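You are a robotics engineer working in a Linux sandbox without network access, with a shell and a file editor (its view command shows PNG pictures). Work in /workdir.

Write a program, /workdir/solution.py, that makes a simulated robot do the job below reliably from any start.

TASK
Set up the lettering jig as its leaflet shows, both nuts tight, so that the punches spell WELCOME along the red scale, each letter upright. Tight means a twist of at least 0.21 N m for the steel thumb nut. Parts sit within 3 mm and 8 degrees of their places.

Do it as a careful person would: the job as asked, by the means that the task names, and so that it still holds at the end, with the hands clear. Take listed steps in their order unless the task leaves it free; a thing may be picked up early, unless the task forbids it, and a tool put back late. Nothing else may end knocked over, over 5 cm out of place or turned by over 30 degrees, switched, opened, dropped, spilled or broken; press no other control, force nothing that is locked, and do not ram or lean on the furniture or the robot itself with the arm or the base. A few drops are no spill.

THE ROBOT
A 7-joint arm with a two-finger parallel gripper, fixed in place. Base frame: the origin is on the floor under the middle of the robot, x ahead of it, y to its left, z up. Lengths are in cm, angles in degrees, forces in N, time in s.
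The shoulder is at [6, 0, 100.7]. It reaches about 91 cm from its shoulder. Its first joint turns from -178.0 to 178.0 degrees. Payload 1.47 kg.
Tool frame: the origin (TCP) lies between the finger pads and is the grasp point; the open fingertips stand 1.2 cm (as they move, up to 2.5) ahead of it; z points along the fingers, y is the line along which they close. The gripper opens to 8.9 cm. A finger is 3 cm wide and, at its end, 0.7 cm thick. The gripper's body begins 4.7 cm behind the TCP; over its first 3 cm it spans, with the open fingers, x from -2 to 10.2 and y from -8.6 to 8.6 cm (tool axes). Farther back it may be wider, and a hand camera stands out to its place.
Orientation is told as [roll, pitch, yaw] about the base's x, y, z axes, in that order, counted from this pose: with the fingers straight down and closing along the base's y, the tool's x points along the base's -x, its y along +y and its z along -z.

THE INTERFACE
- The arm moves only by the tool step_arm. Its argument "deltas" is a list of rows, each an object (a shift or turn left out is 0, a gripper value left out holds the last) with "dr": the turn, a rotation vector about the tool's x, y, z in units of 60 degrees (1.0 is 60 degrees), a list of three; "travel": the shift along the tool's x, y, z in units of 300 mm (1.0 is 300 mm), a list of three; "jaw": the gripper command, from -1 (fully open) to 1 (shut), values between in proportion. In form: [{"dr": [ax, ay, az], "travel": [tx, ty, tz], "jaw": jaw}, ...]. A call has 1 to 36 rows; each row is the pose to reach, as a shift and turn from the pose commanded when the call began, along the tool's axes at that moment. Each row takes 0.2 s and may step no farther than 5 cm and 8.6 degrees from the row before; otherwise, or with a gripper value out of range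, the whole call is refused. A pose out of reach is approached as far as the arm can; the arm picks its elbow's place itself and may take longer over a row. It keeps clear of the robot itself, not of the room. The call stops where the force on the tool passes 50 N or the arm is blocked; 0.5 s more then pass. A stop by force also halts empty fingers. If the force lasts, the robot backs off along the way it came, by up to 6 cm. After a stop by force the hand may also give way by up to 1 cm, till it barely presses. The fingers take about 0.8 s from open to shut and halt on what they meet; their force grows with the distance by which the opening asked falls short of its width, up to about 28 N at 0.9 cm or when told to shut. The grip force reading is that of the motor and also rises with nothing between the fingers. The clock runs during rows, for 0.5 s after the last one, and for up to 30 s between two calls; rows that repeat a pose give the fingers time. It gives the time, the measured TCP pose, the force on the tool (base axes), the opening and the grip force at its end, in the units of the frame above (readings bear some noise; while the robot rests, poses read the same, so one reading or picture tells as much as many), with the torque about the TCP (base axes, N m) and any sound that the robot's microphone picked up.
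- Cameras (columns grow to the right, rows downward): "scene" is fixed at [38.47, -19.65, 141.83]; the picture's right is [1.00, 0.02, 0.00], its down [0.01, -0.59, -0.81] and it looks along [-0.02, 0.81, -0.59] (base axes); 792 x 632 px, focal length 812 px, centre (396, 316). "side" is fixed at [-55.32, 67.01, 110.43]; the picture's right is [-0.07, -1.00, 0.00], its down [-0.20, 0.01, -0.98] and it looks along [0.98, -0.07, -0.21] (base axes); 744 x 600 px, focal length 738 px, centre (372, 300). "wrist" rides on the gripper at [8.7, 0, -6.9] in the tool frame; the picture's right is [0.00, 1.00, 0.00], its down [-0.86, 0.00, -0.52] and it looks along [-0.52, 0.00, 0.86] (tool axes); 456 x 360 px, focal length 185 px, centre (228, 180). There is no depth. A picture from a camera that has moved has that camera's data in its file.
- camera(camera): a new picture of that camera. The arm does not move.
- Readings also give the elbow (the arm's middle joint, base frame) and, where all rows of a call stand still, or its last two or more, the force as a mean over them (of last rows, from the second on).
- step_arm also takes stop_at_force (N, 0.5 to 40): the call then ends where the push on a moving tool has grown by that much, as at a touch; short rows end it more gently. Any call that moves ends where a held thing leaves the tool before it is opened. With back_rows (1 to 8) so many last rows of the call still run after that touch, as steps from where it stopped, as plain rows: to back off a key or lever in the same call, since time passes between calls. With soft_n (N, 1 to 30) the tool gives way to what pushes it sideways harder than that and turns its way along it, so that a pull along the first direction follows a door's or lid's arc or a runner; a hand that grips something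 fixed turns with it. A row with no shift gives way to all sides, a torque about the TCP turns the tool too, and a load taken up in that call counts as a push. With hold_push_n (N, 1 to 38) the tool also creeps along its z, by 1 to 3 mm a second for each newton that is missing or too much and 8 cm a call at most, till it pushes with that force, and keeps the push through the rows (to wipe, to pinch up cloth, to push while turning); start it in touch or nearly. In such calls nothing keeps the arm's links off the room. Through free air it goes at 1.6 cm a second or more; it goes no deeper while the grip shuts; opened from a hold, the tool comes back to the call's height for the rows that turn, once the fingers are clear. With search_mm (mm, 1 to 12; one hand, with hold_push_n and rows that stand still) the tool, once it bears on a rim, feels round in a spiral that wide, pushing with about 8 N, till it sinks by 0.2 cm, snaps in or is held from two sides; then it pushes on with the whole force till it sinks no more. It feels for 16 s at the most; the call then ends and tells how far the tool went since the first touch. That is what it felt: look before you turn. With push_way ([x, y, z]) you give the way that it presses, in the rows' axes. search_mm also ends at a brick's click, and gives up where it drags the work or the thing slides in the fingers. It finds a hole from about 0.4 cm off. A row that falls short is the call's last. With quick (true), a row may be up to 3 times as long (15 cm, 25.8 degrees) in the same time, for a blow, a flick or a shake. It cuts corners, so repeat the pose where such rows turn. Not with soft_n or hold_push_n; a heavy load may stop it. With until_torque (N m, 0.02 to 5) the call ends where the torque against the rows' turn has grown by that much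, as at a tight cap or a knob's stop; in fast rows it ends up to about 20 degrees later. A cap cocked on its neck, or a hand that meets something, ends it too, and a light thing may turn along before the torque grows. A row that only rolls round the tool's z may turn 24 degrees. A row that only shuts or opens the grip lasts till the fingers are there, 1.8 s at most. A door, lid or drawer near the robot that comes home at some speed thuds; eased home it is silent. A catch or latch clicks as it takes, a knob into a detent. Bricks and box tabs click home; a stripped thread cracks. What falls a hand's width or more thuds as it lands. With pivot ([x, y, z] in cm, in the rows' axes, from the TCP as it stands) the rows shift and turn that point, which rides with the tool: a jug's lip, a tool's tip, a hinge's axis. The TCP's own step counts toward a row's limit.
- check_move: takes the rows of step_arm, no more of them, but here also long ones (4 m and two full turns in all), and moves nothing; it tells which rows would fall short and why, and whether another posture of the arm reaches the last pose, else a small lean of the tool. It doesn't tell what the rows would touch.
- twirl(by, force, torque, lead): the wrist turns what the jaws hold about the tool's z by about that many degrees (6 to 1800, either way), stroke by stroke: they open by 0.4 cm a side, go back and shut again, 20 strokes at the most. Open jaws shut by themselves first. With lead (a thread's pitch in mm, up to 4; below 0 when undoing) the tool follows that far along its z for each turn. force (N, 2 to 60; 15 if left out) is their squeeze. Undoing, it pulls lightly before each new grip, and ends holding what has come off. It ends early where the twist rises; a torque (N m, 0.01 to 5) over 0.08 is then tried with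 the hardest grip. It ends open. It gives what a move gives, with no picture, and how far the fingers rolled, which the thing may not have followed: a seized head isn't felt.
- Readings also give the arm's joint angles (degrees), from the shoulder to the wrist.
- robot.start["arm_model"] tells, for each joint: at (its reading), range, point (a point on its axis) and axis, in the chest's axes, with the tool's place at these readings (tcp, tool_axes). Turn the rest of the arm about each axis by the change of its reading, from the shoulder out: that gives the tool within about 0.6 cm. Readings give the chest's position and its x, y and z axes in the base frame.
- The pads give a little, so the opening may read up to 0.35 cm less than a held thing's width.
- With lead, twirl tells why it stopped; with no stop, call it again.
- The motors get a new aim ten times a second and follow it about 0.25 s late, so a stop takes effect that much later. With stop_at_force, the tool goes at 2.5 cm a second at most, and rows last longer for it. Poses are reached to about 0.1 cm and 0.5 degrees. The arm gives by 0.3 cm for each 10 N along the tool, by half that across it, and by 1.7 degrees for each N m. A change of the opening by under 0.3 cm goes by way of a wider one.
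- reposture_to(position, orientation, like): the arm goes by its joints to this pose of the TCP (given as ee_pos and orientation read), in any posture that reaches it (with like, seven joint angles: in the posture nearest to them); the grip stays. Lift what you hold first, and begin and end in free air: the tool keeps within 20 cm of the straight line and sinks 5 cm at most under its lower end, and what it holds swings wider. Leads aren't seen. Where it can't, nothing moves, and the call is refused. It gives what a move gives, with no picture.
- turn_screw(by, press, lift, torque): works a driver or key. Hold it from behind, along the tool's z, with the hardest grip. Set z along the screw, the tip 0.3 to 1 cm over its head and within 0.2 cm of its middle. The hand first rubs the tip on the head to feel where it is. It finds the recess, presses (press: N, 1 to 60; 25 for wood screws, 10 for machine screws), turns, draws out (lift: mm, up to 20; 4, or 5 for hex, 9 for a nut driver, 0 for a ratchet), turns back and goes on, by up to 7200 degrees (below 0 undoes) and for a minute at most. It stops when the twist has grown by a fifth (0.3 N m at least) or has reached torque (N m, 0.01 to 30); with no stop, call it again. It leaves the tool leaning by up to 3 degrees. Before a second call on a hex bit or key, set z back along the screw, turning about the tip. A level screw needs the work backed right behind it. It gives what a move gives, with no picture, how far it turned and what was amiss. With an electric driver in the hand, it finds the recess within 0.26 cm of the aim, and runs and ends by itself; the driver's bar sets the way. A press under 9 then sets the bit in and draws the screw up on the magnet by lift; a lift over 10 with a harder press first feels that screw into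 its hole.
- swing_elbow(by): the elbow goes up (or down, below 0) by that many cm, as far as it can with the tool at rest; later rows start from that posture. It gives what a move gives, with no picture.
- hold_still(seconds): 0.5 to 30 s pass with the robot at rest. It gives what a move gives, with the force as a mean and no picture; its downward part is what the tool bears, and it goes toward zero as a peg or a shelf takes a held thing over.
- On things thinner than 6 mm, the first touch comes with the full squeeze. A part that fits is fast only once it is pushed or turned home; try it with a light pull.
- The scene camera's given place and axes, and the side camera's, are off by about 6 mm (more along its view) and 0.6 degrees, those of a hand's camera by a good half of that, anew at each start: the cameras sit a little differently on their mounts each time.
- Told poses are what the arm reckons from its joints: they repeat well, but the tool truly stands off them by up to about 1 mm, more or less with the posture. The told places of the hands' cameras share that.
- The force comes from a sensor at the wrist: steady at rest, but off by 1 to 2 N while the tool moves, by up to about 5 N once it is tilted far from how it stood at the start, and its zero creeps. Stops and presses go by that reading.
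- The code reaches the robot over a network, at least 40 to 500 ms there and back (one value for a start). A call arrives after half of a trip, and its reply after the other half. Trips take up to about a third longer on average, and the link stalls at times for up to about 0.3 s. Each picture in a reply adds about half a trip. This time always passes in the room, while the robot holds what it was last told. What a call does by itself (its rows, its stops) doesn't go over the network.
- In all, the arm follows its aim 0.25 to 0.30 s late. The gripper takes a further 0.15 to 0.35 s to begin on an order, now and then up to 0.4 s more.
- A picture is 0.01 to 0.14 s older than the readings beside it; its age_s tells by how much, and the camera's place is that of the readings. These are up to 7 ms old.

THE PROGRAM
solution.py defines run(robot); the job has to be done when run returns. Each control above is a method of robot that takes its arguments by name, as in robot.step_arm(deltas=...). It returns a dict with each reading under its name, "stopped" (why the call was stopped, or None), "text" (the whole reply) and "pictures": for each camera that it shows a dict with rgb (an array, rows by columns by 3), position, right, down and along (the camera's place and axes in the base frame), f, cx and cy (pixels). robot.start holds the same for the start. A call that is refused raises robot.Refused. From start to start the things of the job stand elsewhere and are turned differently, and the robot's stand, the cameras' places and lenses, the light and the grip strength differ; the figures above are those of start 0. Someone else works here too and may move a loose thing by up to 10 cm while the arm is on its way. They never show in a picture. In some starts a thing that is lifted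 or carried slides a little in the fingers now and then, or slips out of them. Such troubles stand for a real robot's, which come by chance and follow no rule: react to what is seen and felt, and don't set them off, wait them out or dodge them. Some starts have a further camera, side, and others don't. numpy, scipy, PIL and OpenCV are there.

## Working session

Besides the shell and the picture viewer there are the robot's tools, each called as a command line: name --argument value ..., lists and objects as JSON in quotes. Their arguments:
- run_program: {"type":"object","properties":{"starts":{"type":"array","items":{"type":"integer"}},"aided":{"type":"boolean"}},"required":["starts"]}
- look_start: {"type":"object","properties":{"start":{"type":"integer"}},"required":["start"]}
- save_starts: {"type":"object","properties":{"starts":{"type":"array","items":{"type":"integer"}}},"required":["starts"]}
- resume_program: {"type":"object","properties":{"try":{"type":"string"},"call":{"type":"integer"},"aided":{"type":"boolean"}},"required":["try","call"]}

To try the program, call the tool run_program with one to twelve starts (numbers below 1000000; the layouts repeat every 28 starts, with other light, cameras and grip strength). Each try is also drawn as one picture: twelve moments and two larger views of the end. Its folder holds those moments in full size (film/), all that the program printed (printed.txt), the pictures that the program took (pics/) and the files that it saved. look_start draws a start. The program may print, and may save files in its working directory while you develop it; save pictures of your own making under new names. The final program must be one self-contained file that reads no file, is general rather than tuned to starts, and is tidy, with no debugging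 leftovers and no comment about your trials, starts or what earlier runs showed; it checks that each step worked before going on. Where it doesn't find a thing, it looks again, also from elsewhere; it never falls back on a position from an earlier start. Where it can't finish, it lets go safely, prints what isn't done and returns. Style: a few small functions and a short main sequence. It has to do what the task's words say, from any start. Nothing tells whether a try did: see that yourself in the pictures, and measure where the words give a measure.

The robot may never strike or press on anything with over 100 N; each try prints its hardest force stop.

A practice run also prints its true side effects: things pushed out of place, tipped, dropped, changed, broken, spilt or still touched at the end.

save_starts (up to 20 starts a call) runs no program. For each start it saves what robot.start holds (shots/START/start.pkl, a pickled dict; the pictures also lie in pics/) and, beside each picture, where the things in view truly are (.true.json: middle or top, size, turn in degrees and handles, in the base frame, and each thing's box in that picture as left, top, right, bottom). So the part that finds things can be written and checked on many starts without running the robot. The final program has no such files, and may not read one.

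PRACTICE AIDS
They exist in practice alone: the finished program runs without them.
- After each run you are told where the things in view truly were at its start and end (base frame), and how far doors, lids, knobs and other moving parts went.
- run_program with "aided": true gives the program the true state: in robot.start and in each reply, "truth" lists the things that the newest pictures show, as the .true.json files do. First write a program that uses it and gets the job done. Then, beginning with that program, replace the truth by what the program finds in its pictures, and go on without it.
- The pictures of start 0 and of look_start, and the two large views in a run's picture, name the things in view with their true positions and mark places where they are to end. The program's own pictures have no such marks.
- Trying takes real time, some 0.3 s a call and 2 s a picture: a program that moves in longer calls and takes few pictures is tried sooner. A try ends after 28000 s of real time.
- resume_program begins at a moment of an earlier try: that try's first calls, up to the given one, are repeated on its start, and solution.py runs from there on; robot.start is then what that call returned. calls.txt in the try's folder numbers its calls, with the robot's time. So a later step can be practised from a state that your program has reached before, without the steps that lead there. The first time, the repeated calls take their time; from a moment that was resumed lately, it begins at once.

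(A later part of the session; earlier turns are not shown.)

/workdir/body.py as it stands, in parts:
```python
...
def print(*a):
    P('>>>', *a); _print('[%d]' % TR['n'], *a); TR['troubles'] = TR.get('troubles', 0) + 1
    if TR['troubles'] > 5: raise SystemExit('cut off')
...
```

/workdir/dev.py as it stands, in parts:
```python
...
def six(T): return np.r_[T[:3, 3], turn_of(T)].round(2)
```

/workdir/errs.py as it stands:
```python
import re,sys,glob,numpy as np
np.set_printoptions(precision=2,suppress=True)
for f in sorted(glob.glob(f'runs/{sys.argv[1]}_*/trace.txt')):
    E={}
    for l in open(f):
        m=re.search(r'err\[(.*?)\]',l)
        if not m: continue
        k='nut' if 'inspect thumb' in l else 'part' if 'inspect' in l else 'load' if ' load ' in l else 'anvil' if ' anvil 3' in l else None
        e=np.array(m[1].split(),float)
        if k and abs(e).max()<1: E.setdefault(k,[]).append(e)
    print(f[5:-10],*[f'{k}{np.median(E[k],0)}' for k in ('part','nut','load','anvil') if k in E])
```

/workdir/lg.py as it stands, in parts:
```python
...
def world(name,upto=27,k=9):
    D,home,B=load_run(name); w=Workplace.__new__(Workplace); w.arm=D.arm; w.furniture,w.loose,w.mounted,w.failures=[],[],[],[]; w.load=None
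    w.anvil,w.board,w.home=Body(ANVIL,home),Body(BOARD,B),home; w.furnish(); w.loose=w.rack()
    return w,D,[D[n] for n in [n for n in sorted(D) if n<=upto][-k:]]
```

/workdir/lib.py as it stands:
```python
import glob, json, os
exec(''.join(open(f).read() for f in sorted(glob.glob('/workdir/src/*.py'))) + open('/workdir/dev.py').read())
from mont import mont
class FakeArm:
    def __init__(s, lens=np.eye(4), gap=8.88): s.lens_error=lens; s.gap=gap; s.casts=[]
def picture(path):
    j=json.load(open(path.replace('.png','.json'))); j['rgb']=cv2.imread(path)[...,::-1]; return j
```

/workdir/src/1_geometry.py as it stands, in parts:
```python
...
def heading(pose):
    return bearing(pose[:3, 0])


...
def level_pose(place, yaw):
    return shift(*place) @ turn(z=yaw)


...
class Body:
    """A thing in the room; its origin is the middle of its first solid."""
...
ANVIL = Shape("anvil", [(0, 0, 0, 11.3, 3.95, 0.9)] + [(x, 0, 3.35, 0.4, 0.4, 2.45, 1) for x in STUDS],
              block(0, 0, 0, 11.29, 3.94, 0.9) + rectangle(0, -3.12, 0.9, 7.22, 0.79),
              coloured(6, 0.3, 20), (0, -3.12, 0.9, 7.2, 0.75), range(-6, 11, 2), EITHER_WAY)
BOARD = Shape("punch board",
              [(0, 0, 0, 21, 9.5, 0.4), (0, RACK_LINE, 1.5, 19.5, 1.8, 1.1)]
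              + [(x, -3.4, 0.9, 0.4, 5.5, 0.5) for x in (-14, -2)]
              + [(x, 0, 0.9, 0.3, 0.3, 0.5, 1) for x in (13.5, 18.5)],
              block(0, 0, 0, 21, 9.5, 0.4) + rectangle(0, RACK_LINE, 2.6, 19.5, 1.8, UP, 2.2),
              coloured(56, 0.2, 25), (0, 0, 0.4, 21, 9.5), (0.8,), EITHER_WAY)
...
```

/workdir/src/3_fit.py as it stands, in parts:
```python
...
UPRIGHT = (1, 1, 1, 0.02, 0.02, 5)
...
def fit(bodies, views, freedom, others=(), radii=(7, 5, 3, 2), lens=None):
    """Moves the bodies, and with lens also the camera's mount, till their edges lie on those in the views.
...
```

run_program --starts '[0,13,24,7,10,4]' --aided true

```text
start 0: the program ran to its end; ended at 1692 s after 519 calls; force stops 0; side effects: none; picture: runs/030_start0/film.png
truly, at the start (base frame, cm): blank door plate middle [37.2, 48.0, 75.9], turned -44.0 degrees; blue guide bar middle [45.0, 47.8, 76.6], turned -49.0 degrees; black spacer middle [48.8, 31.7, 75.1], turned -61.0 degrees; black spacer middle [57.3, 38.0, 75.5], turned 139.0 degrees; green letter punch middle [42.9, 61.4, 78.4], turned -44.0 degrees; red letter punch middle [46.0, 58.4, 78.4], turned -44.0 degrees; red letter punch middle [49.2, 55.3, 78.4], turned -44.0 degrees; yellow letter punch middle [52.4, 52.3, 78.4], turned -44.0 degrees; purple letter punch middle [55.5, 49.2, 78.4], turned -44.0 degrees; orange letter punch middle [61.9, 43.1, 78.4], turned -44.0 degrees; blue letter punch middle [65.0, 40.1, 78.4], turned -44.0 degrees; steel thumb nut middle [51.9, 34.7, 75.4], turned -44.0 degrees; steel thumb nut middle [33.5, 42.8, 74.6], turned 46.0 degrees; white letter punch middle [39.7, 64.5, 78.4], turned -44.0 degrees; jig anvil middle [24.7, 75.0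, 77.3], turned -45.0 degrees; punch board middle [47.5, 47.2, 75.5], turned -44.0 degrees
truly, at the end (base frame, cm): blank door plate middle [23.8, 74.6, 75.9], turned 135.0 degrees; blue guide bar middle [23.8, 74.6, 78.3], turned -45.0 degrees; black spacer middle [30.5, 67.8, 76.8], turned -159.0 degrees; black spacer middle [17.3, 81.4, 76.8], turned 157.0 degrees; green letter punch middle [23.8, 74.6, 79.7], turned -45.0 degrees; red letter punch middle [28.0, 70.3, 79.7], turned -45.0 degrees; red letter punch middle [21.0, 77.4, 79.7], turned -45.0 degrees; yellow letter punch middle [22.4, 76.0, 79.7], turned -46.0 degrees; purple letter punch middle [26.6, 71.7, 79.7], turned -45.0 degrees; orange letter punch middle [25.3, 73.1, 79.7], turned -44.0 degrees; blue letter punch middle [19.6, 78.8, 79.7], turned -45.0 degrees; steel thumb nut middle [30.4, 67.9, 79.7], turned -62.0 degrees; steel thumb nut middle [17.3, 81.3, 79.7], turned 9.0 degrees; jig anvil middle [23.8, 74.6, 77.3], turned -46.0 degrees; white letter punch middle [39.7, 64.5, 78.4], turned -44.0 degrees; jig leaflet middle [38.1, 89.1, 87.9], turned -45.0 degrees
[312] Trouble: the part slipped out of the fingers.
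[518] The jig is set up.

start 13: the program ran to its end; ended at 1432 s after 419 calls; force stops 0; side effects: none; picture: runs/030_start13/film.png
truly, at the start (base frame, cm): blank door plate middle [37.2, 39.8, 75.9], turned -39.0 degrees; blue guide bar middle [44.2, 38.6, 76.6], turned 141.0 degrees; black spacer middle [49.0, 28.8, 75.5], turned -177.0 degrees; black spacer middle [65.5, 38.8, 75.1], turned -138.0 degrees; green letter punch middle [41.6, 53.7, 78.4], turned -39.0 degrees; red letter punch middle [45.0, 50.9, 78.4], turned -39.0 degrees; red letter punch middle [48.5, 48.2, 78.4], turned -39.0 degrees; yellow letter punch middle [51.9, 45.4, 78.4], turned -39.0 degrees; purple letter punch middle [55.3, 42.7, 78.4], turned -39.0 degrees; orange letter punch middle [62.2, 37.2, 78.4], turned -39.0 degrees; blue letter punch middle [65.7, 34.4, 78.4], turned -39.0 degrees; steel thumb nut middle [55.0, 36.9, 75.4], turned -19.0 degrees; steel thumb nut middle [55.2, 25.9, 75.4], turned 9.0 degrees; pink letter punch middle [58.8, 39.9, 78.4], turned -39.0 degrees
truly, at the end (base frame, cm): blank door plate middle [24.5, 67.2, 75.9], turned -40.0 degrees; blue guide bar middle [24.4, 67.2, 78.3], turned -40.0 degrees; black spacer middle [17.3, 73.2, 76.8], turned -139.0 degrees; green letter punch middle [24.4, 67.2, 79.7], turned -41.0 degrees; red letter punch middle [21.4, 69.8, 79.7], turned -40.0 degrees; red letter punch middle [29.0, 63.3, 79.7], turned -40.0 degrees; yellow letter punch middle [22.9, 68.5, 79.7], turned -40.0 degrees; purple letter punch middle [27.5, 64.7, 79.7], turned -41.0 degrees; orange letter punch middle [26.0, 65.9, 79.7], turned -41.0 degrees; blue letter punch middle [19.9, 71.1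, 79.7], turned -40.0 degrees; steel thumb nut middle [17.3, 73.2, 79.7], turned -14.0 degrees; steel thumb nut middle [31.6, 61.1, 79.7], turned 2.0 degrees; jig anvil middle [24.4, 67.1, 77.3], turned -40.0 degrees; white letter punch middle [38.1, 56.4, 78.4], turned -39.0 degrees; jig leaflet middle [38.1, 82.0, 87.9], turned -45.0 degrees; punch board middle [47.5, 39.9, 75.5], turned -39.0 degrees
[418] The jig is set up.

start 24: the program ran to its end; ended at 2216 s after 801 calls; force stops 0; side effects: jig base was pushed out of place; jig nut1 is still touched; picture: runs/030_start24/film.png
truly, at the start (base frame, cm): blank door plate middle [36.4, 41.4, 75.9], turned -45.0 degrees; blue guide bar middle [39.4, 43.5, 76.6], turned 134.0 degrees; black spacer middle [47.5, 25.0, 75.1], turned -110.0 degrees; black spacer middle [38.9, 30.7, 74.7], turned -2.0 degrees; green letter punch middle [42.3, 54.7, 78.4], turned -45.0 degrees; red letter punch middle [45.4, 51.6, 78.4], turned -45.0 degrees; red letter punch middle [48.6, 48.5, 78.4], turned -45.0 degrees; yellow letter punch middle [51.7, 45.4, 78.4], turned -45.0 degrees; purple letter punch middle [54.8, 42.3, 78.4], turned -45.0 degrees; orange letter punch middle [61.0, 36.0, 78.4], turned -45.0 degrees; blue letter punch middle [64.1, 32.9, 78.4], turned -45.0 degrees; steel thumb nut middle [47.1, 44.7, 75.4], turned 46.0 degrees; steel thumb nut middle [51.5, 33.5, 75.4], turned 18.0 degrees; jig anvil middle [24.7, 67.9, 77.3], turned -45.0 degrees; white letter punch middle [39.2, 57.8, 78.4], turned -45.0 degrees; punch board middle [46.7, 40.4, 75.5], turned -45.0 degrees
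truly, at the end (base frame, cm): blank door plate middle [22.2, 63.3, 75.9], turned -31.0 degrees; blue guide bar middle [22.2, 63.4, 78.3], turned 148.0 degrees; black spacer middle [30.1, 58.4, 76.8], turned -24.0 degrees; black spacer middle [14.2, 68.3, 76.8], turned 29.0 degrees; green letter punch middle [42.3, 54.7, 78.4], turned -45.0 degrees; red letter punch middle [45.4, 51.6, 78.4], turned -45.0 degrees; red letter punch middle [48.6, 48.5, 78.4], turned -45.0 degrees; yellow letter punch middle [51.7, 45.4, 78.4], turned -45.0 degrees; purple letter punch middle [54.8, 42.3, 78.4], turned -45.0 degrees; orange letter punch middle [61.0, 36.0, 78.4], turned -45.0 degrees; blue letter punch middle [64.1, 32.9, 78.4], turned -45.0 degrees; steel thumb nut middle [14.1, 68.2, 80.5], turned -67.0 degrees; steel thumb nut middle [30.1, 58.5, 82.0], turned 115.0 degrees; white letter punch middle [39.2, 57.8, 78.4], turned -45.0 degrees; jig anvil middle [22.2, 63.3, 77.3], turned -32.0 degrees; jig leaflet middle [38.1, 82.0, 87.9], turned -45.0 degrees
[345] Trouble: the thumb nut does not get to its seat.
[518] Trouble: the thumb nut does not get to its seat.
[622] Trouble: no thumb nut is to be seen.
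[694] Trouble: the thumb nut is caught.
cut off

start 7: the program ran to its end; ended at 1510 s after 425 calls; force stops 0; side effects: none; picture: runs/030_start7/film.png
truly, at the start (base frame, cm): blank door plate middle [43.6, 41.3, 75.9], turned -45.0 degrees; blue guide bar middle [37.3, 41.5, 75.2], turned 135.0 degrees; black spacer middle [55.2, 32.3, 75.5], turned 124.0 degrees; black spacer middle [59.8, 30.1, 75.5], turned 160.0 degrees; green letter punch middle [49.5, 54.6, 78.4], turned -45.0 degrees; red letter punch middle [52.6, 51.4, 78.4], turned -45.0 degrees; red letter punch middle [55.8, 48.3, 78.4], turned -45.0 degrees; yellow letter punch middle [58.9, 45.2, 78.4], turned -45.0 degrees; purple letter punch middle [62.0, 42.1, 78.4], turned -45.0 degrees; orange letter punch middle [68.2, 35.9, 78.4], turned -45.0 degrees; blue letter punch middle [71.3, 32.7, 78.4], turned -45.0 degrees; steel thumb nut middle [49.7, 25.6, 74.6], turned -158.0 degrees; steel thumb nut middle [67.5, 29.6, 75.4], turned -7.0 degrees; white letter punch middle [46.4, 57.7, 78.4], turned -45.0 degrees; jig anvil middle [31.8, 67.9, 77.3], turned -45.0 degrees
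truly, at the end (base frame, cm): blank door plate middle [30.6, 65.8, 75.9], turned -33.0 degrees; blue guide bar middle [30.5, 65.8, 78.3], turned 147.0 degrees; black spacer middle [38.5, 60.7, 76.8], turned 149.0 degrees; black spacer middle [22.7, 70.9, 76.8], turned -163.0 degrees; green letter punch middle [30.5, 65.9, 79.7], turned -33.0 degrees; red letter punch middle [27.1, 68.0, 79.7], turned -33.0 degrees; red letter punch middle [35.5, 62.6, 79.7], turned -33.0 degrees; yellow letter punch middle [28.8, 66.9, 79.7], turned -33.0 degrees; purple letter punch middle [33.9, 63.6, 79.7], turned -33.0 degrees; orange letter punch middle [32.2, 64.7, 79.7], turned -32.0 degrees; blue letter punch middle [25.5, 69.1, 79.7], turned -33.0 degrees; steel thumb nut middle [22.7, 70.9, 79.7], turned -155.0 degrees; steel thumb nut middle [38.5, 60.7, 79.7], turned -35.0 degrees; jig anvil middle [30.6, 65.8, 77.3], turned -33.0 degrees; white letter punch middle [46.4, 57.7, 78.4], turned -45.0 degrees; jig leaflet middle [45.2, 82.0, 87.9], turned -45.0 degrees
[424] The jig is set up.

start 10: the program ran to its end; ended at 1739 s after 521 calls; force stops 0; side effects: none; picture: runs/030_start10/film.png
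truly, at the start (base frame, cm): blank door plate middle [39.9, 37.1, 75.9], turned -45.0 degrees; blue guide bar middle [47.8, 36.4, 76.6], turned -44.0 degrees; black spacer middle [52.7, 24.1, 75.5], turned -59.0 degrees; black spacer middle [60.9, 42.2, 74.7], turned -74.0 degrees; green letter punch middle [45.8, 50.4, 78.4], turned -45.0 degrees; red letter punch middle [48.9, 47.3, 78.4], turned -45.0 degrees; red letter punch middle [52.0, 44.1, 78.4], turned -45.0 degrees; yellow letter punch middle [55.1, 41.0, 78.4], turned -45.0 degrees; purple letter punch middle [58.3, 37.9, 78.4], turned -45.0 degrees; orange letter punch middle [64.5, 31.7, 78.4], turned -45.0 degrees; blue letter punch middle [67.6, 28.6, 78.4], turned -45.0 degrees; steel thumb nut middle [48.1, 53.0, 74.8], turned 125.0 degrees; steel thumb nut middle [44.7, 24.7, 74.6], turned 47.0 degrees; punch board middle [50.2, 36.1, 75.5], turned -45.0 degrees; pink letter punch middle [61.4, 34.8, 78.4], turned -45.0 degrees; white letter punch middle [42.7, 53.5, 78.4], turned -45.0 degrees
truly, at the end (base frame, cm): blank door plate middle [26.9, 62.8, 75.9], turned -35.0 degrees; blue guide bar middle [26.9, 62.9, 78.3], turned 144.0 degrees; black spacer middle [19.3, 68.4, 76.8], turned -4.0 degrees; black spacer middle [34.6, 57.3, 76.8], turned -49.0 degrees; green letter punch middle [26.9, 62.9, 79.7], turned -36.0 degrees; red letter punch middle [23.6, 65.3, 79.7], turned -36.0 degrees; red letter punch middle [31.8, 59.4, 79.7], turned -36.0 degrees; yellow letter punch middle [25.3, 64.1, 79.7], turned -36.0 degrees; purple letter punch middle [30.1, 60.6, 79.7], turned -36.0 degrees; orange letter punch middle [28.5, 61.7, 79.7], turned -36.0 degrees; blue letter punch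 middle [22.0, 66.4, 79.7], turned -36.0 degrees; steel thumb nut middle [34.6, 57.4, 79.7], turned 127.0 degrees; steel thumb nut middle [19.3, 68.4, 79.7], turned 58.0 degrees; jig anvil middle [26.9, 62.9, 77.3], turned -36.0 degrees; white letter punch middle [42.7, 53.5, 78.4], turned -45.0 degrees; jig leaflet middle [41.7, 78.5, 87.9], turned -45.0 degrees
[204] Trouble: the part slipped out of the fingers.
[388] Trouble: no punch O is to be seen.
[430] Trouble: no punch O is to be seen.
[520] The jig is set up.

start 4: the program ran to its end; ended at 580 s after 234 calls; force stops 0; side effects: none; picture: runs/030_start4/film.png
truly, at the start (base frame, cm): blank door plate middle [39.9, 37.1, 75.9], turned -45.0 degrees; blue guide bar middle [44.5, 41.7, 76.6], turned -45.0 degrees; black spacer middle [50.6, 26.5, 75.5], turned 158.0 degrees; black spacer middle [63.4, 23.1, 75.5], turned -45.0 degrees; green letter punch middle [45.8, 50.4, 78.4], turned -45.0 degrees; red letter punch middle [48.9, 47.3, 78.4], turned -45.0 degrees; red letter punch middle [52.0, 44.1, 78.4], turned -45.0 degrees; yellow letter punch middle [55.1, 41.0, 78.4], turned -45.0 degrees; purple letter punch middle [58.3, 37.9, 78.4], turned -45.0 degrees; orange letter punch middle [64.5, 31.7, 78.4], turned -45.0 degrees; blue letter punch middle [67.6, 28.6, 78.4], turned -45.0 degrees; steel thumb nut middle [57.8, 33.6, 75.4], turned -43.0 degrees; steel thumb nut middle [52.0, 19.9, 75.1], turned 74.0 degrees; white letter punch middle [42.7, 53.5, 78.4], turned -45.0 degrees; punch board middle [50.2, 36.1, 75.5], turned -45.0 degrees; jig anvil middle [28.3, 64.4, 77.3], turned -45.0 degrees
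truly, at the end (base frame, cm): blank door plate middle [29.1, 64.1, 75.9], turned -17.0 degrees; blue guide bar middle [44.5, 41.7, 76.6], turned -45.0 degrees; black spacer middle [50.6, 26.5, 75.5], turned 158.0 degrees; black spacer middle [63.4, 23.1, 75.5], turned -45.0 degrees; green letter punch middle [45.8, 50.4, 78.4], turned -45.0 degrees; red letter punch middle [48.9, 47.3, 78.4], turned -45.0 degrees; red letter punch middle [52.0, 44.1, 78.4], turned -45.0 degrees; yellow letter punch middle [55.1, 41.0, 78.4], turned -45.0 degrees; purple letter punch middle [58.3, 37.9, 78.4], turned -45.0 degrees; orange letter punch middle [64.5, 31.7, 78.4], turned -45.0 degrees; blue letter punch middle [67.6, 28.6, 78.4], turned -45.0 degrees; steel thumb nut middle [57.8, 33.6, 75.4], turned -43.0 degrees; steel thumb nut middle [52.0, 19.9, 75.1], turned 73.0 degrees; jig anvil middle [28.3, 62.4, 77.3], turned -29.0 degrees; white letter punch middle [42.7, 53.5, 78.4], turned -45.0 degrees; jig leaflet middle [41.7, 78.5, 87.9], turned -45.0 degrees
[72] Trouble: the part slipped out of the fingers.
[108] Trouble: the fingers did not get hold.
[143] Trouble: the part slipped out of the fingers.
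[174] Trouble: the fingers have no room at the door plate.
[204] Trouble: the fingers have no room at the door plate.
[234] Trouble: the fingers have no room at the door plate.
cut off
```

```bash
cd /workdir; cat > tr.sh <<'E'
# tr.sh run from to
grep -v "refind punch\|  anvil\|== inst" runs/$1/trace.txt | awk -F'[][]' -v a=$2 -v b=$3 '$2>=a && $2<=b' | sed 's/stopped in row [0-9]*: //; s/it sank and bears again, or is held from two sides;/sank/; s/ratings //; s/  */ /g; s/\[ /[/g; s/-0\. /0 /g; s/-0\.\]/0]/g; s/ cpu [0-9]*//' | cut -c1-${4:-150}
E
python3 errs.py 030; sh tr.sh 030_start24 200 262; echo; sh tr.sh 030_start4 55 175
```

```text
030_start0 part[ 0.07  0.06 -0.07] nut[ 0.05  0.11 -0.04] load[ 0.05  0.09 -0.06] anvil[ 0.03  0.08 -0.03]
030_start10 part[-0.11 -0.06 -0.01] nut[-0.09 -0.03  0.07] load[-0.09 -0.09 -0.02] anvil[-0.06 -0.05 -0.05]
030_start13 part[-0.09 -0.02 -0.02] nut[-0.07 -0.01  0.  ] load[-0.05 -0.03 -0.  ] anvil[-0.01  0.   -0.04]
030_start24 part[0.   0.29 0.16] nut[-0.07  0.31  0.33] load[-0.14  0.27  0.29] anvil[-0.21  0.32 -0.11]
030_start4 part[ 0.   -0.05  0.02] load[ 0.03 -0.1   0.04] anvil[ 0.08 -0.07 -0.01]
030_start7 part[-0.09 -0.07 -0.04] nut[-0.11 -0.01 -0.04] load[-0.13 -0.1  -0.04] anvil[-0.08 -0.07 -0.05]
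[200] lower True drop 0.00 [-0.11 -0.1 0.3 0.11 -0.42 -0.01] F [-0.1 0.7 0.8]
[207] inspect thumb nut True [-43.4 -2.2 6.4] 0.7 0.7 1 err[-0.18 0.24 0.3 ] tilt 2/0 in anvil [-9.31 -0.01 6. 1.56 -1.81 -54.61]
[207] grip thumb nut cost 0.46 direct True open 4.1 lean 2 wrist 44 spare 1.7 hold [0. 0 2.17]
[211] closed gap 2.67 off [0.06 0.01 0.01] F [-0.2 0.1 0.4] hover [0.77]
[214] load [-0.1 0.07 -0.1 -0.02 -0.8 0 ] err[-0.2 0.09 0.22] tilt 1/2
[217] search [-0.29 -0.53 -0.84] z 83.71 
[218] lower True drop 0.00 [-0.53 -0.33 0.22 0.05 -0.59 -1.95] F [0. 0.2 1.1]
[225] inspect thumb nut True [-43.2 -2.6 6.5] 0.06 0.62 1521 err[-0.1 0.33 0.36] tilt 12/0 in anvil [-9.29 0.05 6.07 -4.13 -15.93 159.37]
[225] grip thumb nut cost 0.59 direct True open 4.1 lean 12 wrist -40 spare 6.1 hold [0. 0. 2.17]
[229] closed gap 2.85 off [-0.05 0.02 0.03] F [0.8 -0.7 0.7] hover [0.56]
[232] load [0.01 0.08 0.02 -0.01 0.7 0 ] err[-0.23 0.33 0.37] tilt 1/12
[235] search [0.05 -0.03 -0.91] z 83.89 sank 
[237] search [-0.09 -0.08 -0.08] z 82.98 
[237] lower False drop 0.00 [-0.1 0.03 0.39 -0.76 0.74 -2.4 ] F [5.2 -2.1 5.6]
[239] load [-0.16 0.03 -0.07 0 -0.9 0 ] err[-0.18 0.13 0.26] tilt 1/1
[242] search [-0.02 -0.24 -0.87] z 83.80 sank 
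[243] lower True drop 0.00 [-0.57 0.27 0.35 0.22 -0.07 0.3 ] F [0.6 0.6 0.7]
[250] inspect thumb nut False [-43.3 -2.7 6. ] 0.06 0.47 1521 err[0.18 0.63 -0.11] tilt 0/0 in anvil [-9.24 0.46 5.6 0. 0. 103.64]
[256] inspect thumb nut True [8.2 -1.4 1.5] 0.53 0.6 951 err[0.11 0.31 0.44] tilt 4/0 
[256] grip thumb nut cost 0.45 direct True open 4.1 lean 4 wrist -25 spare 17.3 hold [0. 0. 2.17]
[260] closed gap 2.85 off [0.02 0.02 0.03] F [-0.3 -0.1 0.2] hover [0.77]

[56] search [-0.03 -0.17 -1.35] z 82.96 sank 
[58] search [-0.03 0. -0.04] z 81.60 sank 
[58] lower False drop 0.08 [0.01 0.05 3.37 -0.81 -3.49 -0.35] F [-0.5 1.7 -0.9]
[60] load [0. 0.02 0.09 0.01 -2.09 0.04] err[0.01 -0.1 0.04] tilt 2/4
[63] search [-0.51 -0.1 -0.88] z 83.14 sank 
[65] search [-0.19 0.24 -1.25] z 82.00 sank 
[67] search [-0.1 0.03 -0.19] z 80.75 
[69] search [-0.12 -0.17 0.02] z 80.56 sank 
[69] lower False drop 0.22 [0.31 0.53 2.5 -0.75 3.93 -1.23] F [0.3 0.5 -1.4]
[71] load [-0.13 0. 0.17 0. 0.21 0.1 ] err[0.1 -0.18 0.49] tilt 1/28
[72] STOP the held thing left the tool; the commanded pose is now the measured one [27.29, 63.71, 90.09] [-0.5, 0.2, -0.4]
[72] >>> Trouble: the part slipped out of the fingers.
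[97] refind anvil [1.48 -1.34 0 0. 0.02 15.83] [np.float64(68.4), np.float64(65.3)] 
[97] stock -CEELM-OW [('ate', -34.1, 2.6, 4.2, 13), ('bar', -8.0, -0.0, 2.2, 1), ('cer', 18.5, 0.2, 1.1, 2), ('cer', 7.1, -6.5, 1.2, 1), ('nut', 7.1, 
[103] inspect door plate True [-34.2 2.6 4.2] 0.84 0.84 1 err[-0.04 -0.08 0.1 ] tilt 14/14 in anvil [-0.32 -0.53 3.7 1.67 -13.79 -3.02]
[103] grip door plate cost 0.50 direct True open 5.0 lean 14 wrist 77 spare 5.7 hold [0. 0. 2.22]
[108] >>> Trouble: the fingers did not get hold.
[132] refind anvil [1.46 -1.33 0 0. 0.02 15.87] [np.float64(68.4), np.float64(65.3)] 
[132] stock -CEELM-OW [('ate', -34.5, 3.2, 4.2, 14), ('bar', -8.0, -0.0, 2.2, 1), ('cer', 18.4, 0.2, 1.2, 1), ('cer', 7.0, -6.5, 1.2, 3), ('nut', 7.1,
[138] inspect door plate True [-34.4 3.2 4.3] 0.8 0.8 1 err[-0.04 -0.07 0.16] tilt 13/14 in anvil [-0.33 0.16 3.77 0.62 -12.94 1.17]
[138] grip door plate cost 1.44 direct True open 5.0 lean 13 wrist 81 spare 4.9 hold [0 0. 2.22]
[142] closed gap 3.6 off [-0.07 0.01 0. ] F [-1.1 -0.4 0.4] hover [0.93]
[143] >>> Trouble: the part slipped out of the fingers.
[168] refind anvil [1.46 -1.34 0 0. 0.02 15.92] [np.float64(68.4), np.float64(65.4)] 
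[168] stock -CEELM-OW [('ate', -34.8, 5.0, 1.5, 6), ('bar', -8.0, 0.0, 2.2, 1), ('cer', 18.5, 0.1, 1.1, 2), ('cer', 7.1, -6.5, 1.2, 1), ('nut', 7.1, 3
[174] inspect door plate True [-34.8 5. 1.4] 0.94 0.94 1 err[0.04 -0.02 -0.07] tilt 8/0 in anvil [-0.19 1.89 0.94 -7.53 -1.43 12.01]
[174] grip door plate None
[174] >>> Trouble: the fingers have no room at the door plate.
```

```bash
cd /workdir && sh tr.sh 030_start4 29 55 170; grep -h "rise\|survey" runs/030_start24/trace.txt | cut -c1-120;  sh tr.sh 030_start0 300 360; sh tr.sh 030_start10 375 460 190; cat > t33.py <<'E'
from lg import *
for name in ('030_start24','030_start0'):
    w,D,vs=world(name); v=vs[0]
    ta=[t for x in vs for t in x.truth if 'anvil' in t['name']][0]; tb=[t for x in vs for t in x.truth if 'board' in t['name']][0]
    both=[Body(ANVIL,level_pose((*ta['centre'][:2],74.9),heading(w.anvil.pose))),Body(BOARD,level_pose((*tb['centre'][:2],74.4),heading(w.board.pose)))]
    print(six(w.arm.lens_error), fit([w.anvil,w.board],vs,(1e-4,)*6,[w.anvil,w.board],(2,)))
    print(fit(both,vs,(.02,.02,.02,.02,.02,1),both,(7,5,3,2,2),lens=(1,1,1,1,1,1)),six(w.arm.lens_error))
    for f0 in (183,184,185,186,187):
        for x in vs: x.focal=f0
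        b2=[Body(b.shape,b.pose) for b in both]; print(f0,fit(b2,vs,UPRIGHT,b2,(5,3,2,2,2),lens=(1,1,1,1,1,1)),six(w.arm.lens_error),b2[0].place-both[0].place,b2[1].place-both[1].place)
E
python3 t33.py
```

```text
[29] rise -0.12 level 74.10 [-24. -11. 1.9] [-0.3 0.2 0.2] [0.2 -0.02 -0.15 -0.03 0.49 0.18]
[29] survey lens [0.17 -0.06 -0.03 -0.06 0.51 0.19] anvil [28.28 64.31 74.89 -0.01 -0.02 -45.03] board [50.22 36. 74.4 0.01 0.03 -44.94]
[32] closed gap 0.79 off [-0.03 -0.01 0.02] F [-0.4 -0.5 0.1] hover []
[40] refind anvil [0.05 -1.95 0 0. 0.02 9.21] [np.float64(69.7), np.float64(64.1)] err[0.04 -0.01 -0.01] tilt 0/0
[46] inspect door plate True [-8. -6.6 1.6] 0.92 0.92 1 err[-0.02 -0.09 0.06] tilt 0/0 
[46] grip door plate cost 0.21 direct True open 5.0 lean 0 wrist 87 spare 22.2 hold [0 0 2.22]
[50] closed gap 3.6 off [0.02 -0.01 0.03] F [-0.2 0.3 0. ] hover [0.85]
[53] load [-0.01 0.01 -0.06 0 0.21 0. ] err[0.03 -0.1 0.01] tilt 0/0
[29] rise -0.38 level 74.26 [16.  -5.   2.5] [ 0.  -0.1 -0.2] [-0.18 -0.43 -0.36  0.09  0.06 -0.08]
[29] survey lens [-0.23 -0.51 -0.02  0.19  0.04 -0.06] anvil [ 24.66  68.05  74.79  -0.01  -0.01 -44.92] board [ 46.78  
[300] inspect punch W True [-39.3 -7.7 5.2] 0.85 0.85 1 err[0.07 0.15 -0.12] tilt 0/0 [0.81 0.49 0.44 0.49] in anvil [-6.01 -0.03 4.72 0. 0. 1.03]
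[306] inspect punch E True [-8.8 7. 3.9] 0.82 0.82 1 err[0.14 0.03 -0.09] tilt 0/0 [0.87 0.19 0.38 -0.01] 
[306] grip punch E cost 1.15 direct True open 2.6 lean 15 wrist -9 spare 8.1 hold [-0.6 0 4.74]
[310] closed gap 1.18 off [-0.06 -0.02 0.04] F [-0.1 0. -0.3] hover [0.79]
[312] STOP the held thing left the tool; the commanded pose is now the measured one [28.62, 63.57, 90.62] [-0.7, -0.2, -0.7]
[312] >>> Trouble: the part slipped out of the fingers.
[337] refind anvil [1.58 -8.69 0 0. 0. 33.48] [np.float64(69.8), np.float64(69.8)] 
[337] stock -C-ELM-O- [('h E', -15.9, 3.7, 3.7, 4)]
[343] inspect punch E True [-4.4 7. 4. ] 0.79 0.79 1 err[0.06 0.1 -0.07] tilt 0/0 [0.86 0.16 0.41 -0.01] 
[343] grip punch E cost 1.15 direct True open 2.6 lean 15 wrist -5 spare 8.8 hold [-0.6 0. 4.74]
[347] closed gap 1.18 off [0.01 -0.01 0. ] F [-0.1 -0.3 -0.4] hover [0.85]
[350] load [0.02 0.04 0.07 -0.6 -0.02 -0.01] err[0.02 0.12 0 ] tilt 1/0
[352] lower True drop 1.51 [-0.01 -0.01 1.45 -0.1 -0.12 -0.05] F [0.5 0.1 -1.2]
[359] inspect punch E True [-37.5 -6.6 5.3] 0.85 0.85 1 err[0.09 0.02 -0.03] tilt 0/0 [0.86 0.16 0.32 0.04] in anvil [-3.89 -0.05 4.8 0. 0. 0.56]
[376] closed gap 1.2 off [-0.01 0.03 0.01] F [0. -0.4 0.5] hover [0.95]
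[379] load [-0.03 -0.04 -0.01 -0.07 -0.59 0.01] err[-0.01 -0.13 -0.02] tilt 0/1
[381] lower True drop 0.00 [0.01 -0.04 0.03 0.13 0.01 0.06] F [-0.4 -0.6 1. ]
[388] inspect punch C True [-35.5 2.4 5.3] 0.85 0.85 1 err[-0.18 -0.07 -0.01] tilt 0/0 [0.82 0.41 0.37 0.43] in anvil [-0.09 -0.09 4.85 0. 0. 1.87]
[388] >>> Trouble: no punch O is to be seen.
[412] refind anvil [0.11 -1.99 0 0. 0.02 9.11] [np.float64(69.6), np.float64(64.0)] 
[412] stock ---E-M--- [('h O', -17.8, 4.6, 0.8, 16)]
[430] inspect punch O False [2.3 4.4 2.4] 0.07 0.66 111 err[-3.36 -0.37 -1.62] tilt 78/0 [0.32 0.25 0.44 0.26] 
[430] >>> Trouble: no punch O is to be seen.
[454] refind anvil [0.13 -2. 0 0. 0.02 9.15] [np.float64(69.6), np.float64(64.0)] 
[454] stock ---E-M-O- []
[460] inspect punch O True [13.2 7. 4. ] 0.73 0.73 1 err[-0.12 -0.06 0.03] tilt 0/0 [0.68 0.56 0.62 0.57] 
[460] grip punch O cost 0.42 direct True open 2.6 lean 0 wrist -73 spare 5.4 hold [-0.8 0. 4.82]
[-0.23 -0.51 -0.02  0.19  0.04 -0.06] [0.76 0.58]
[0.73 0.57] [-0.22 -0.43 -0.03  0.17  0.02  0.02]
183 [0.78 0.62] [-0.2  -0.34 -0.18  0.28  0.09 -0.09] [-0.02  0.03  0.25] [0.08 0.05 0.34]
184 [0.78 0.62] [-0.2  -0.39 -0.28  0.17  0.08 -0.08] [-0.02  0.02  0.25] [0.08 0.06 0.33]
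185 [0.78 0.62] [-0.19 -0.44 -0.39  0.06  0.06 -0.07] [-0.01  0.02  0.24] [0.09 0.06 0.32]
186 [0.78 0.62] [-0.18 -0.49 -0.48 -0.05  0.05 -0.06] [-0.    0.02  0.23] [0.09 0.07 0.3 ]
187 [0.79 0.62] [-0.18 -0.55 -0.58 -0.16  0.03 -0.06] [0.   0.03 0.22] [0.09 0.08 0.28]
[-0.24 -0.45 -0.49 -0.28 -0.16 -0.01] [0.78 0.63]
[0.73 0.62] [-0.29 -0.38 -0.51 -0.25 -0.13 -0.02]
183 [0.79 0.67] [-0.24 -0.35 -0.37 -0.1  -0.14 -0.04] [ 0.08 -0.01  0.03] [0.05 0.02 0.03]
184 [0.78 0.67] [-0.24 -0.39 -0.46 -0.19 -0.15 -0.03] [ 0.08 -0.01  0.02] [0.06 0.02 0.02]
185 [0.78 0.66] [-0.24 -0.43 -0.56 -0.28 -0.16 -0.02] [ 0.08 -0.01  0.01] [0.06 0.02 0.  ]
186 [0.78 0.66] [-0.23 -0.48 -0.65 -0.38 -0.18 -0.02] [ 0.09 -0.02 -0.  ] [ 0.06  0.03 -0.01]
187 [0.78 0.63] [-0.23 -0.53 -0.74 -0.47 -0.2  -0.01] [ 0.1  -0.02 -0.01] [ 0.07  0.03 -0.03]
```

```bash
cd /workdir && cat > t33.py <<'E'
from lg import *
for name in ('030_start24','030_start0','030_start7','030_start10'):
    w,D,vs=world(name); raw=[v.image for v in vs]
    for k in (-0.02,-0.01,0,0.01,0.02):
        y,x=np.mgrid[:360,:456].astype(np.float32); c=vs[0].centre; r2=((x-c[0])**2+(y-c[1])**2)/185**2
        for v,im in zip(vs,raw): v.image=cv2.remap(im,np.float32(c[0]+(x-c[0])*(1+k*r2)),np.float32(c[1]+(y-c[1])*(1+k*r2)),cv2.INTER_CUBIC)
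        b2=[Body(b.shape,b.pose) for b in (w.anvil,w.board)]; L=w.arm.lens_error
        print(name[4:],k,fit(b2,vs,UPRIGHT,b2,(7,5,3,2,2,2),lens=(1,1,1,1,1,1)),six(w.arm.lens_error),b2[0].place,b2[1].place); w.arm.lens_error=L
E
python3 t33.py;  sh tr.sh 030_start4 53 56 170; grep "^5[3-9] \|^6[0-9] " runs/030_start4/joints.txt | cut -c1-90 | head -5
```

```text
start24 -0.02 [0.77 0.56] [-0.24 -0.48  0.02  0.09  0.12 -0.07] [24.7  67.99 74.96] [46.78 40.6  74.71]
start24 -0.01 [0.77 0.61] [-0.24 -0.47 -0.17  0.06  0.16 -0.05] [24.72 67.98 75.05] [46.82 40.54 74.71]
start24 0 [0.77 0.62] [-0.19 -0.43 -0.35  0.1   0.07 -0.07] [24.72 67.97 75.15] [46.83 40.52 74.74]
start24 0.01 [0.78 0.59] [-0.05 -0.32 -0.5   0.3  -0.25 -0.17] [24.72 67.96 75.21] [46.81 40.52 74.76]
start24 0.02 [0.76 0.61] [ 0.17 -0.26 -0.45  0.5  -0.77 -0.3 ] [24.68 68.01 75.16] [46.79 40.49 74.69]
start0 -0.02 [0.79 0.58] [-0.27 -0.36 -0.27 -0.06 -0.09 -0.09] [24.85 75.   74.85] [47.55 47.34 74.49]
start0 -0.01 [0.77 0.62] [-0.3  -0.46 -0.38 -0.31 -0.04 -0.02] [24.84 75.01 74.86] [47.59 47.31 74.44]
start0 0 [0.78 0.66] [-0.24 -0.42 -0.52 -0.25 -0.16 -0.02] [24.84 75.   74.91] [47.61 47.27 74.42]
start0 0.01 [0.78 0.62] [-0.1  -0.35 -0.68 -0.12 -0.47 -0.09] [24.83 75.   74.96] [47.59 47.27 74.45]
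start0 0.02 [0.79 0.59] [ 0.1  -0.27 -0.72  0.1  -0.94 -0.21] [24.83 75.01 74.96] [47.57 47.25 74.44]
start7 -0.02 [0.68 0.51] [-0.12  0.08 -0.09  0.08  0.02 -0.29] [31.71 67.88 74.89] [53.78 40.32 74.61]
start7 -0.01 [0.67 0.53] [-0.23  0.05 -0.32 -0.16  0.29 -0.21] [31.72 67.86 75.06] [53.83 40.26 74.67]
start7 0 [0.73 0.57] [-0.24  0.14 -0.4   0.05  0.42 -0.2 ] [31.71 67.86 75.06] [53.84 40.17 74.56]
start7 0.01 [0.77 0.56] [-0.17  0.19 -0.52  0.17  0.2  -0.18] [31.71 67.87 75.  ] [53.84 40.17 74.55]
start7 0.02 [0.72 0.56] [ 0.08  0.28 -0.6   0.38 -0.39 -0.33] [31.69 67.89 75.01] [53.83 40.17 74.62]
start10 -0.02 [0.81 0.58] [ 0.24  0.07  0.87  0.33  0.4  -0.06] [28.15 64.34 74.81] [50.08 36.12 74.53]
start10 -0.01 [0.81 0.61] [ 0.28  0.1   0.75  0.35  0.31 -0.08] [28.16 64.33 74.87] [50.11 36.07 74.51]
start10 0 [0.82 0.63] [ 0.34  0.14  0.58  0.4   0.22 -0.09] [28.17 64.33 74.97] [50.11 36.02 74.51]
start10 0.01 [0.83 0.61] [ 0.52  0.23  0.47  0.59 -0.2  -0.22] [28.16 64.33 75.01] [50.1  36.   74.55]
start10 0.02 [0.83 0.61] [ 0.6   0.3   0.35  0.74 -0.38 -0.26] [28.15 64.33 75.  ] [50.09 35.98 74.54]
[53] load [-0.01 0.01 -0.06 0 0.21 0. ] err[0.03 -0.1 0.01] tilt 0/0
[56] search [-0.03 -0.17 -1.35] z 82.96 sank 
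54 133.6 step 9 [-91 -49 152  70  23  66 -84] r 66 z 84 lean 0 wrist 72 spare 5.4 58 
55 135.8 step 29 [-91 -50 152  70  24  65 -84] r 66 z 83 lean 0 wrist 72 spare 5.6 57 
56 139.7 step 3 [-92 -50 153  73  27  62 -87] r 66 z 82 lean 4 wrist 72 spare 6.3 54 
57 140.8 step 18 [-92 -50 153  73  27  62 -87] r 66 z 82 lean 4 wrist 72 spare 6.3 54 
58 146.1 step 3 [-91 -49 152  75  28  60 -88] r 66 z 82 lean 4 wrist 72 spare 6.7 52 
```

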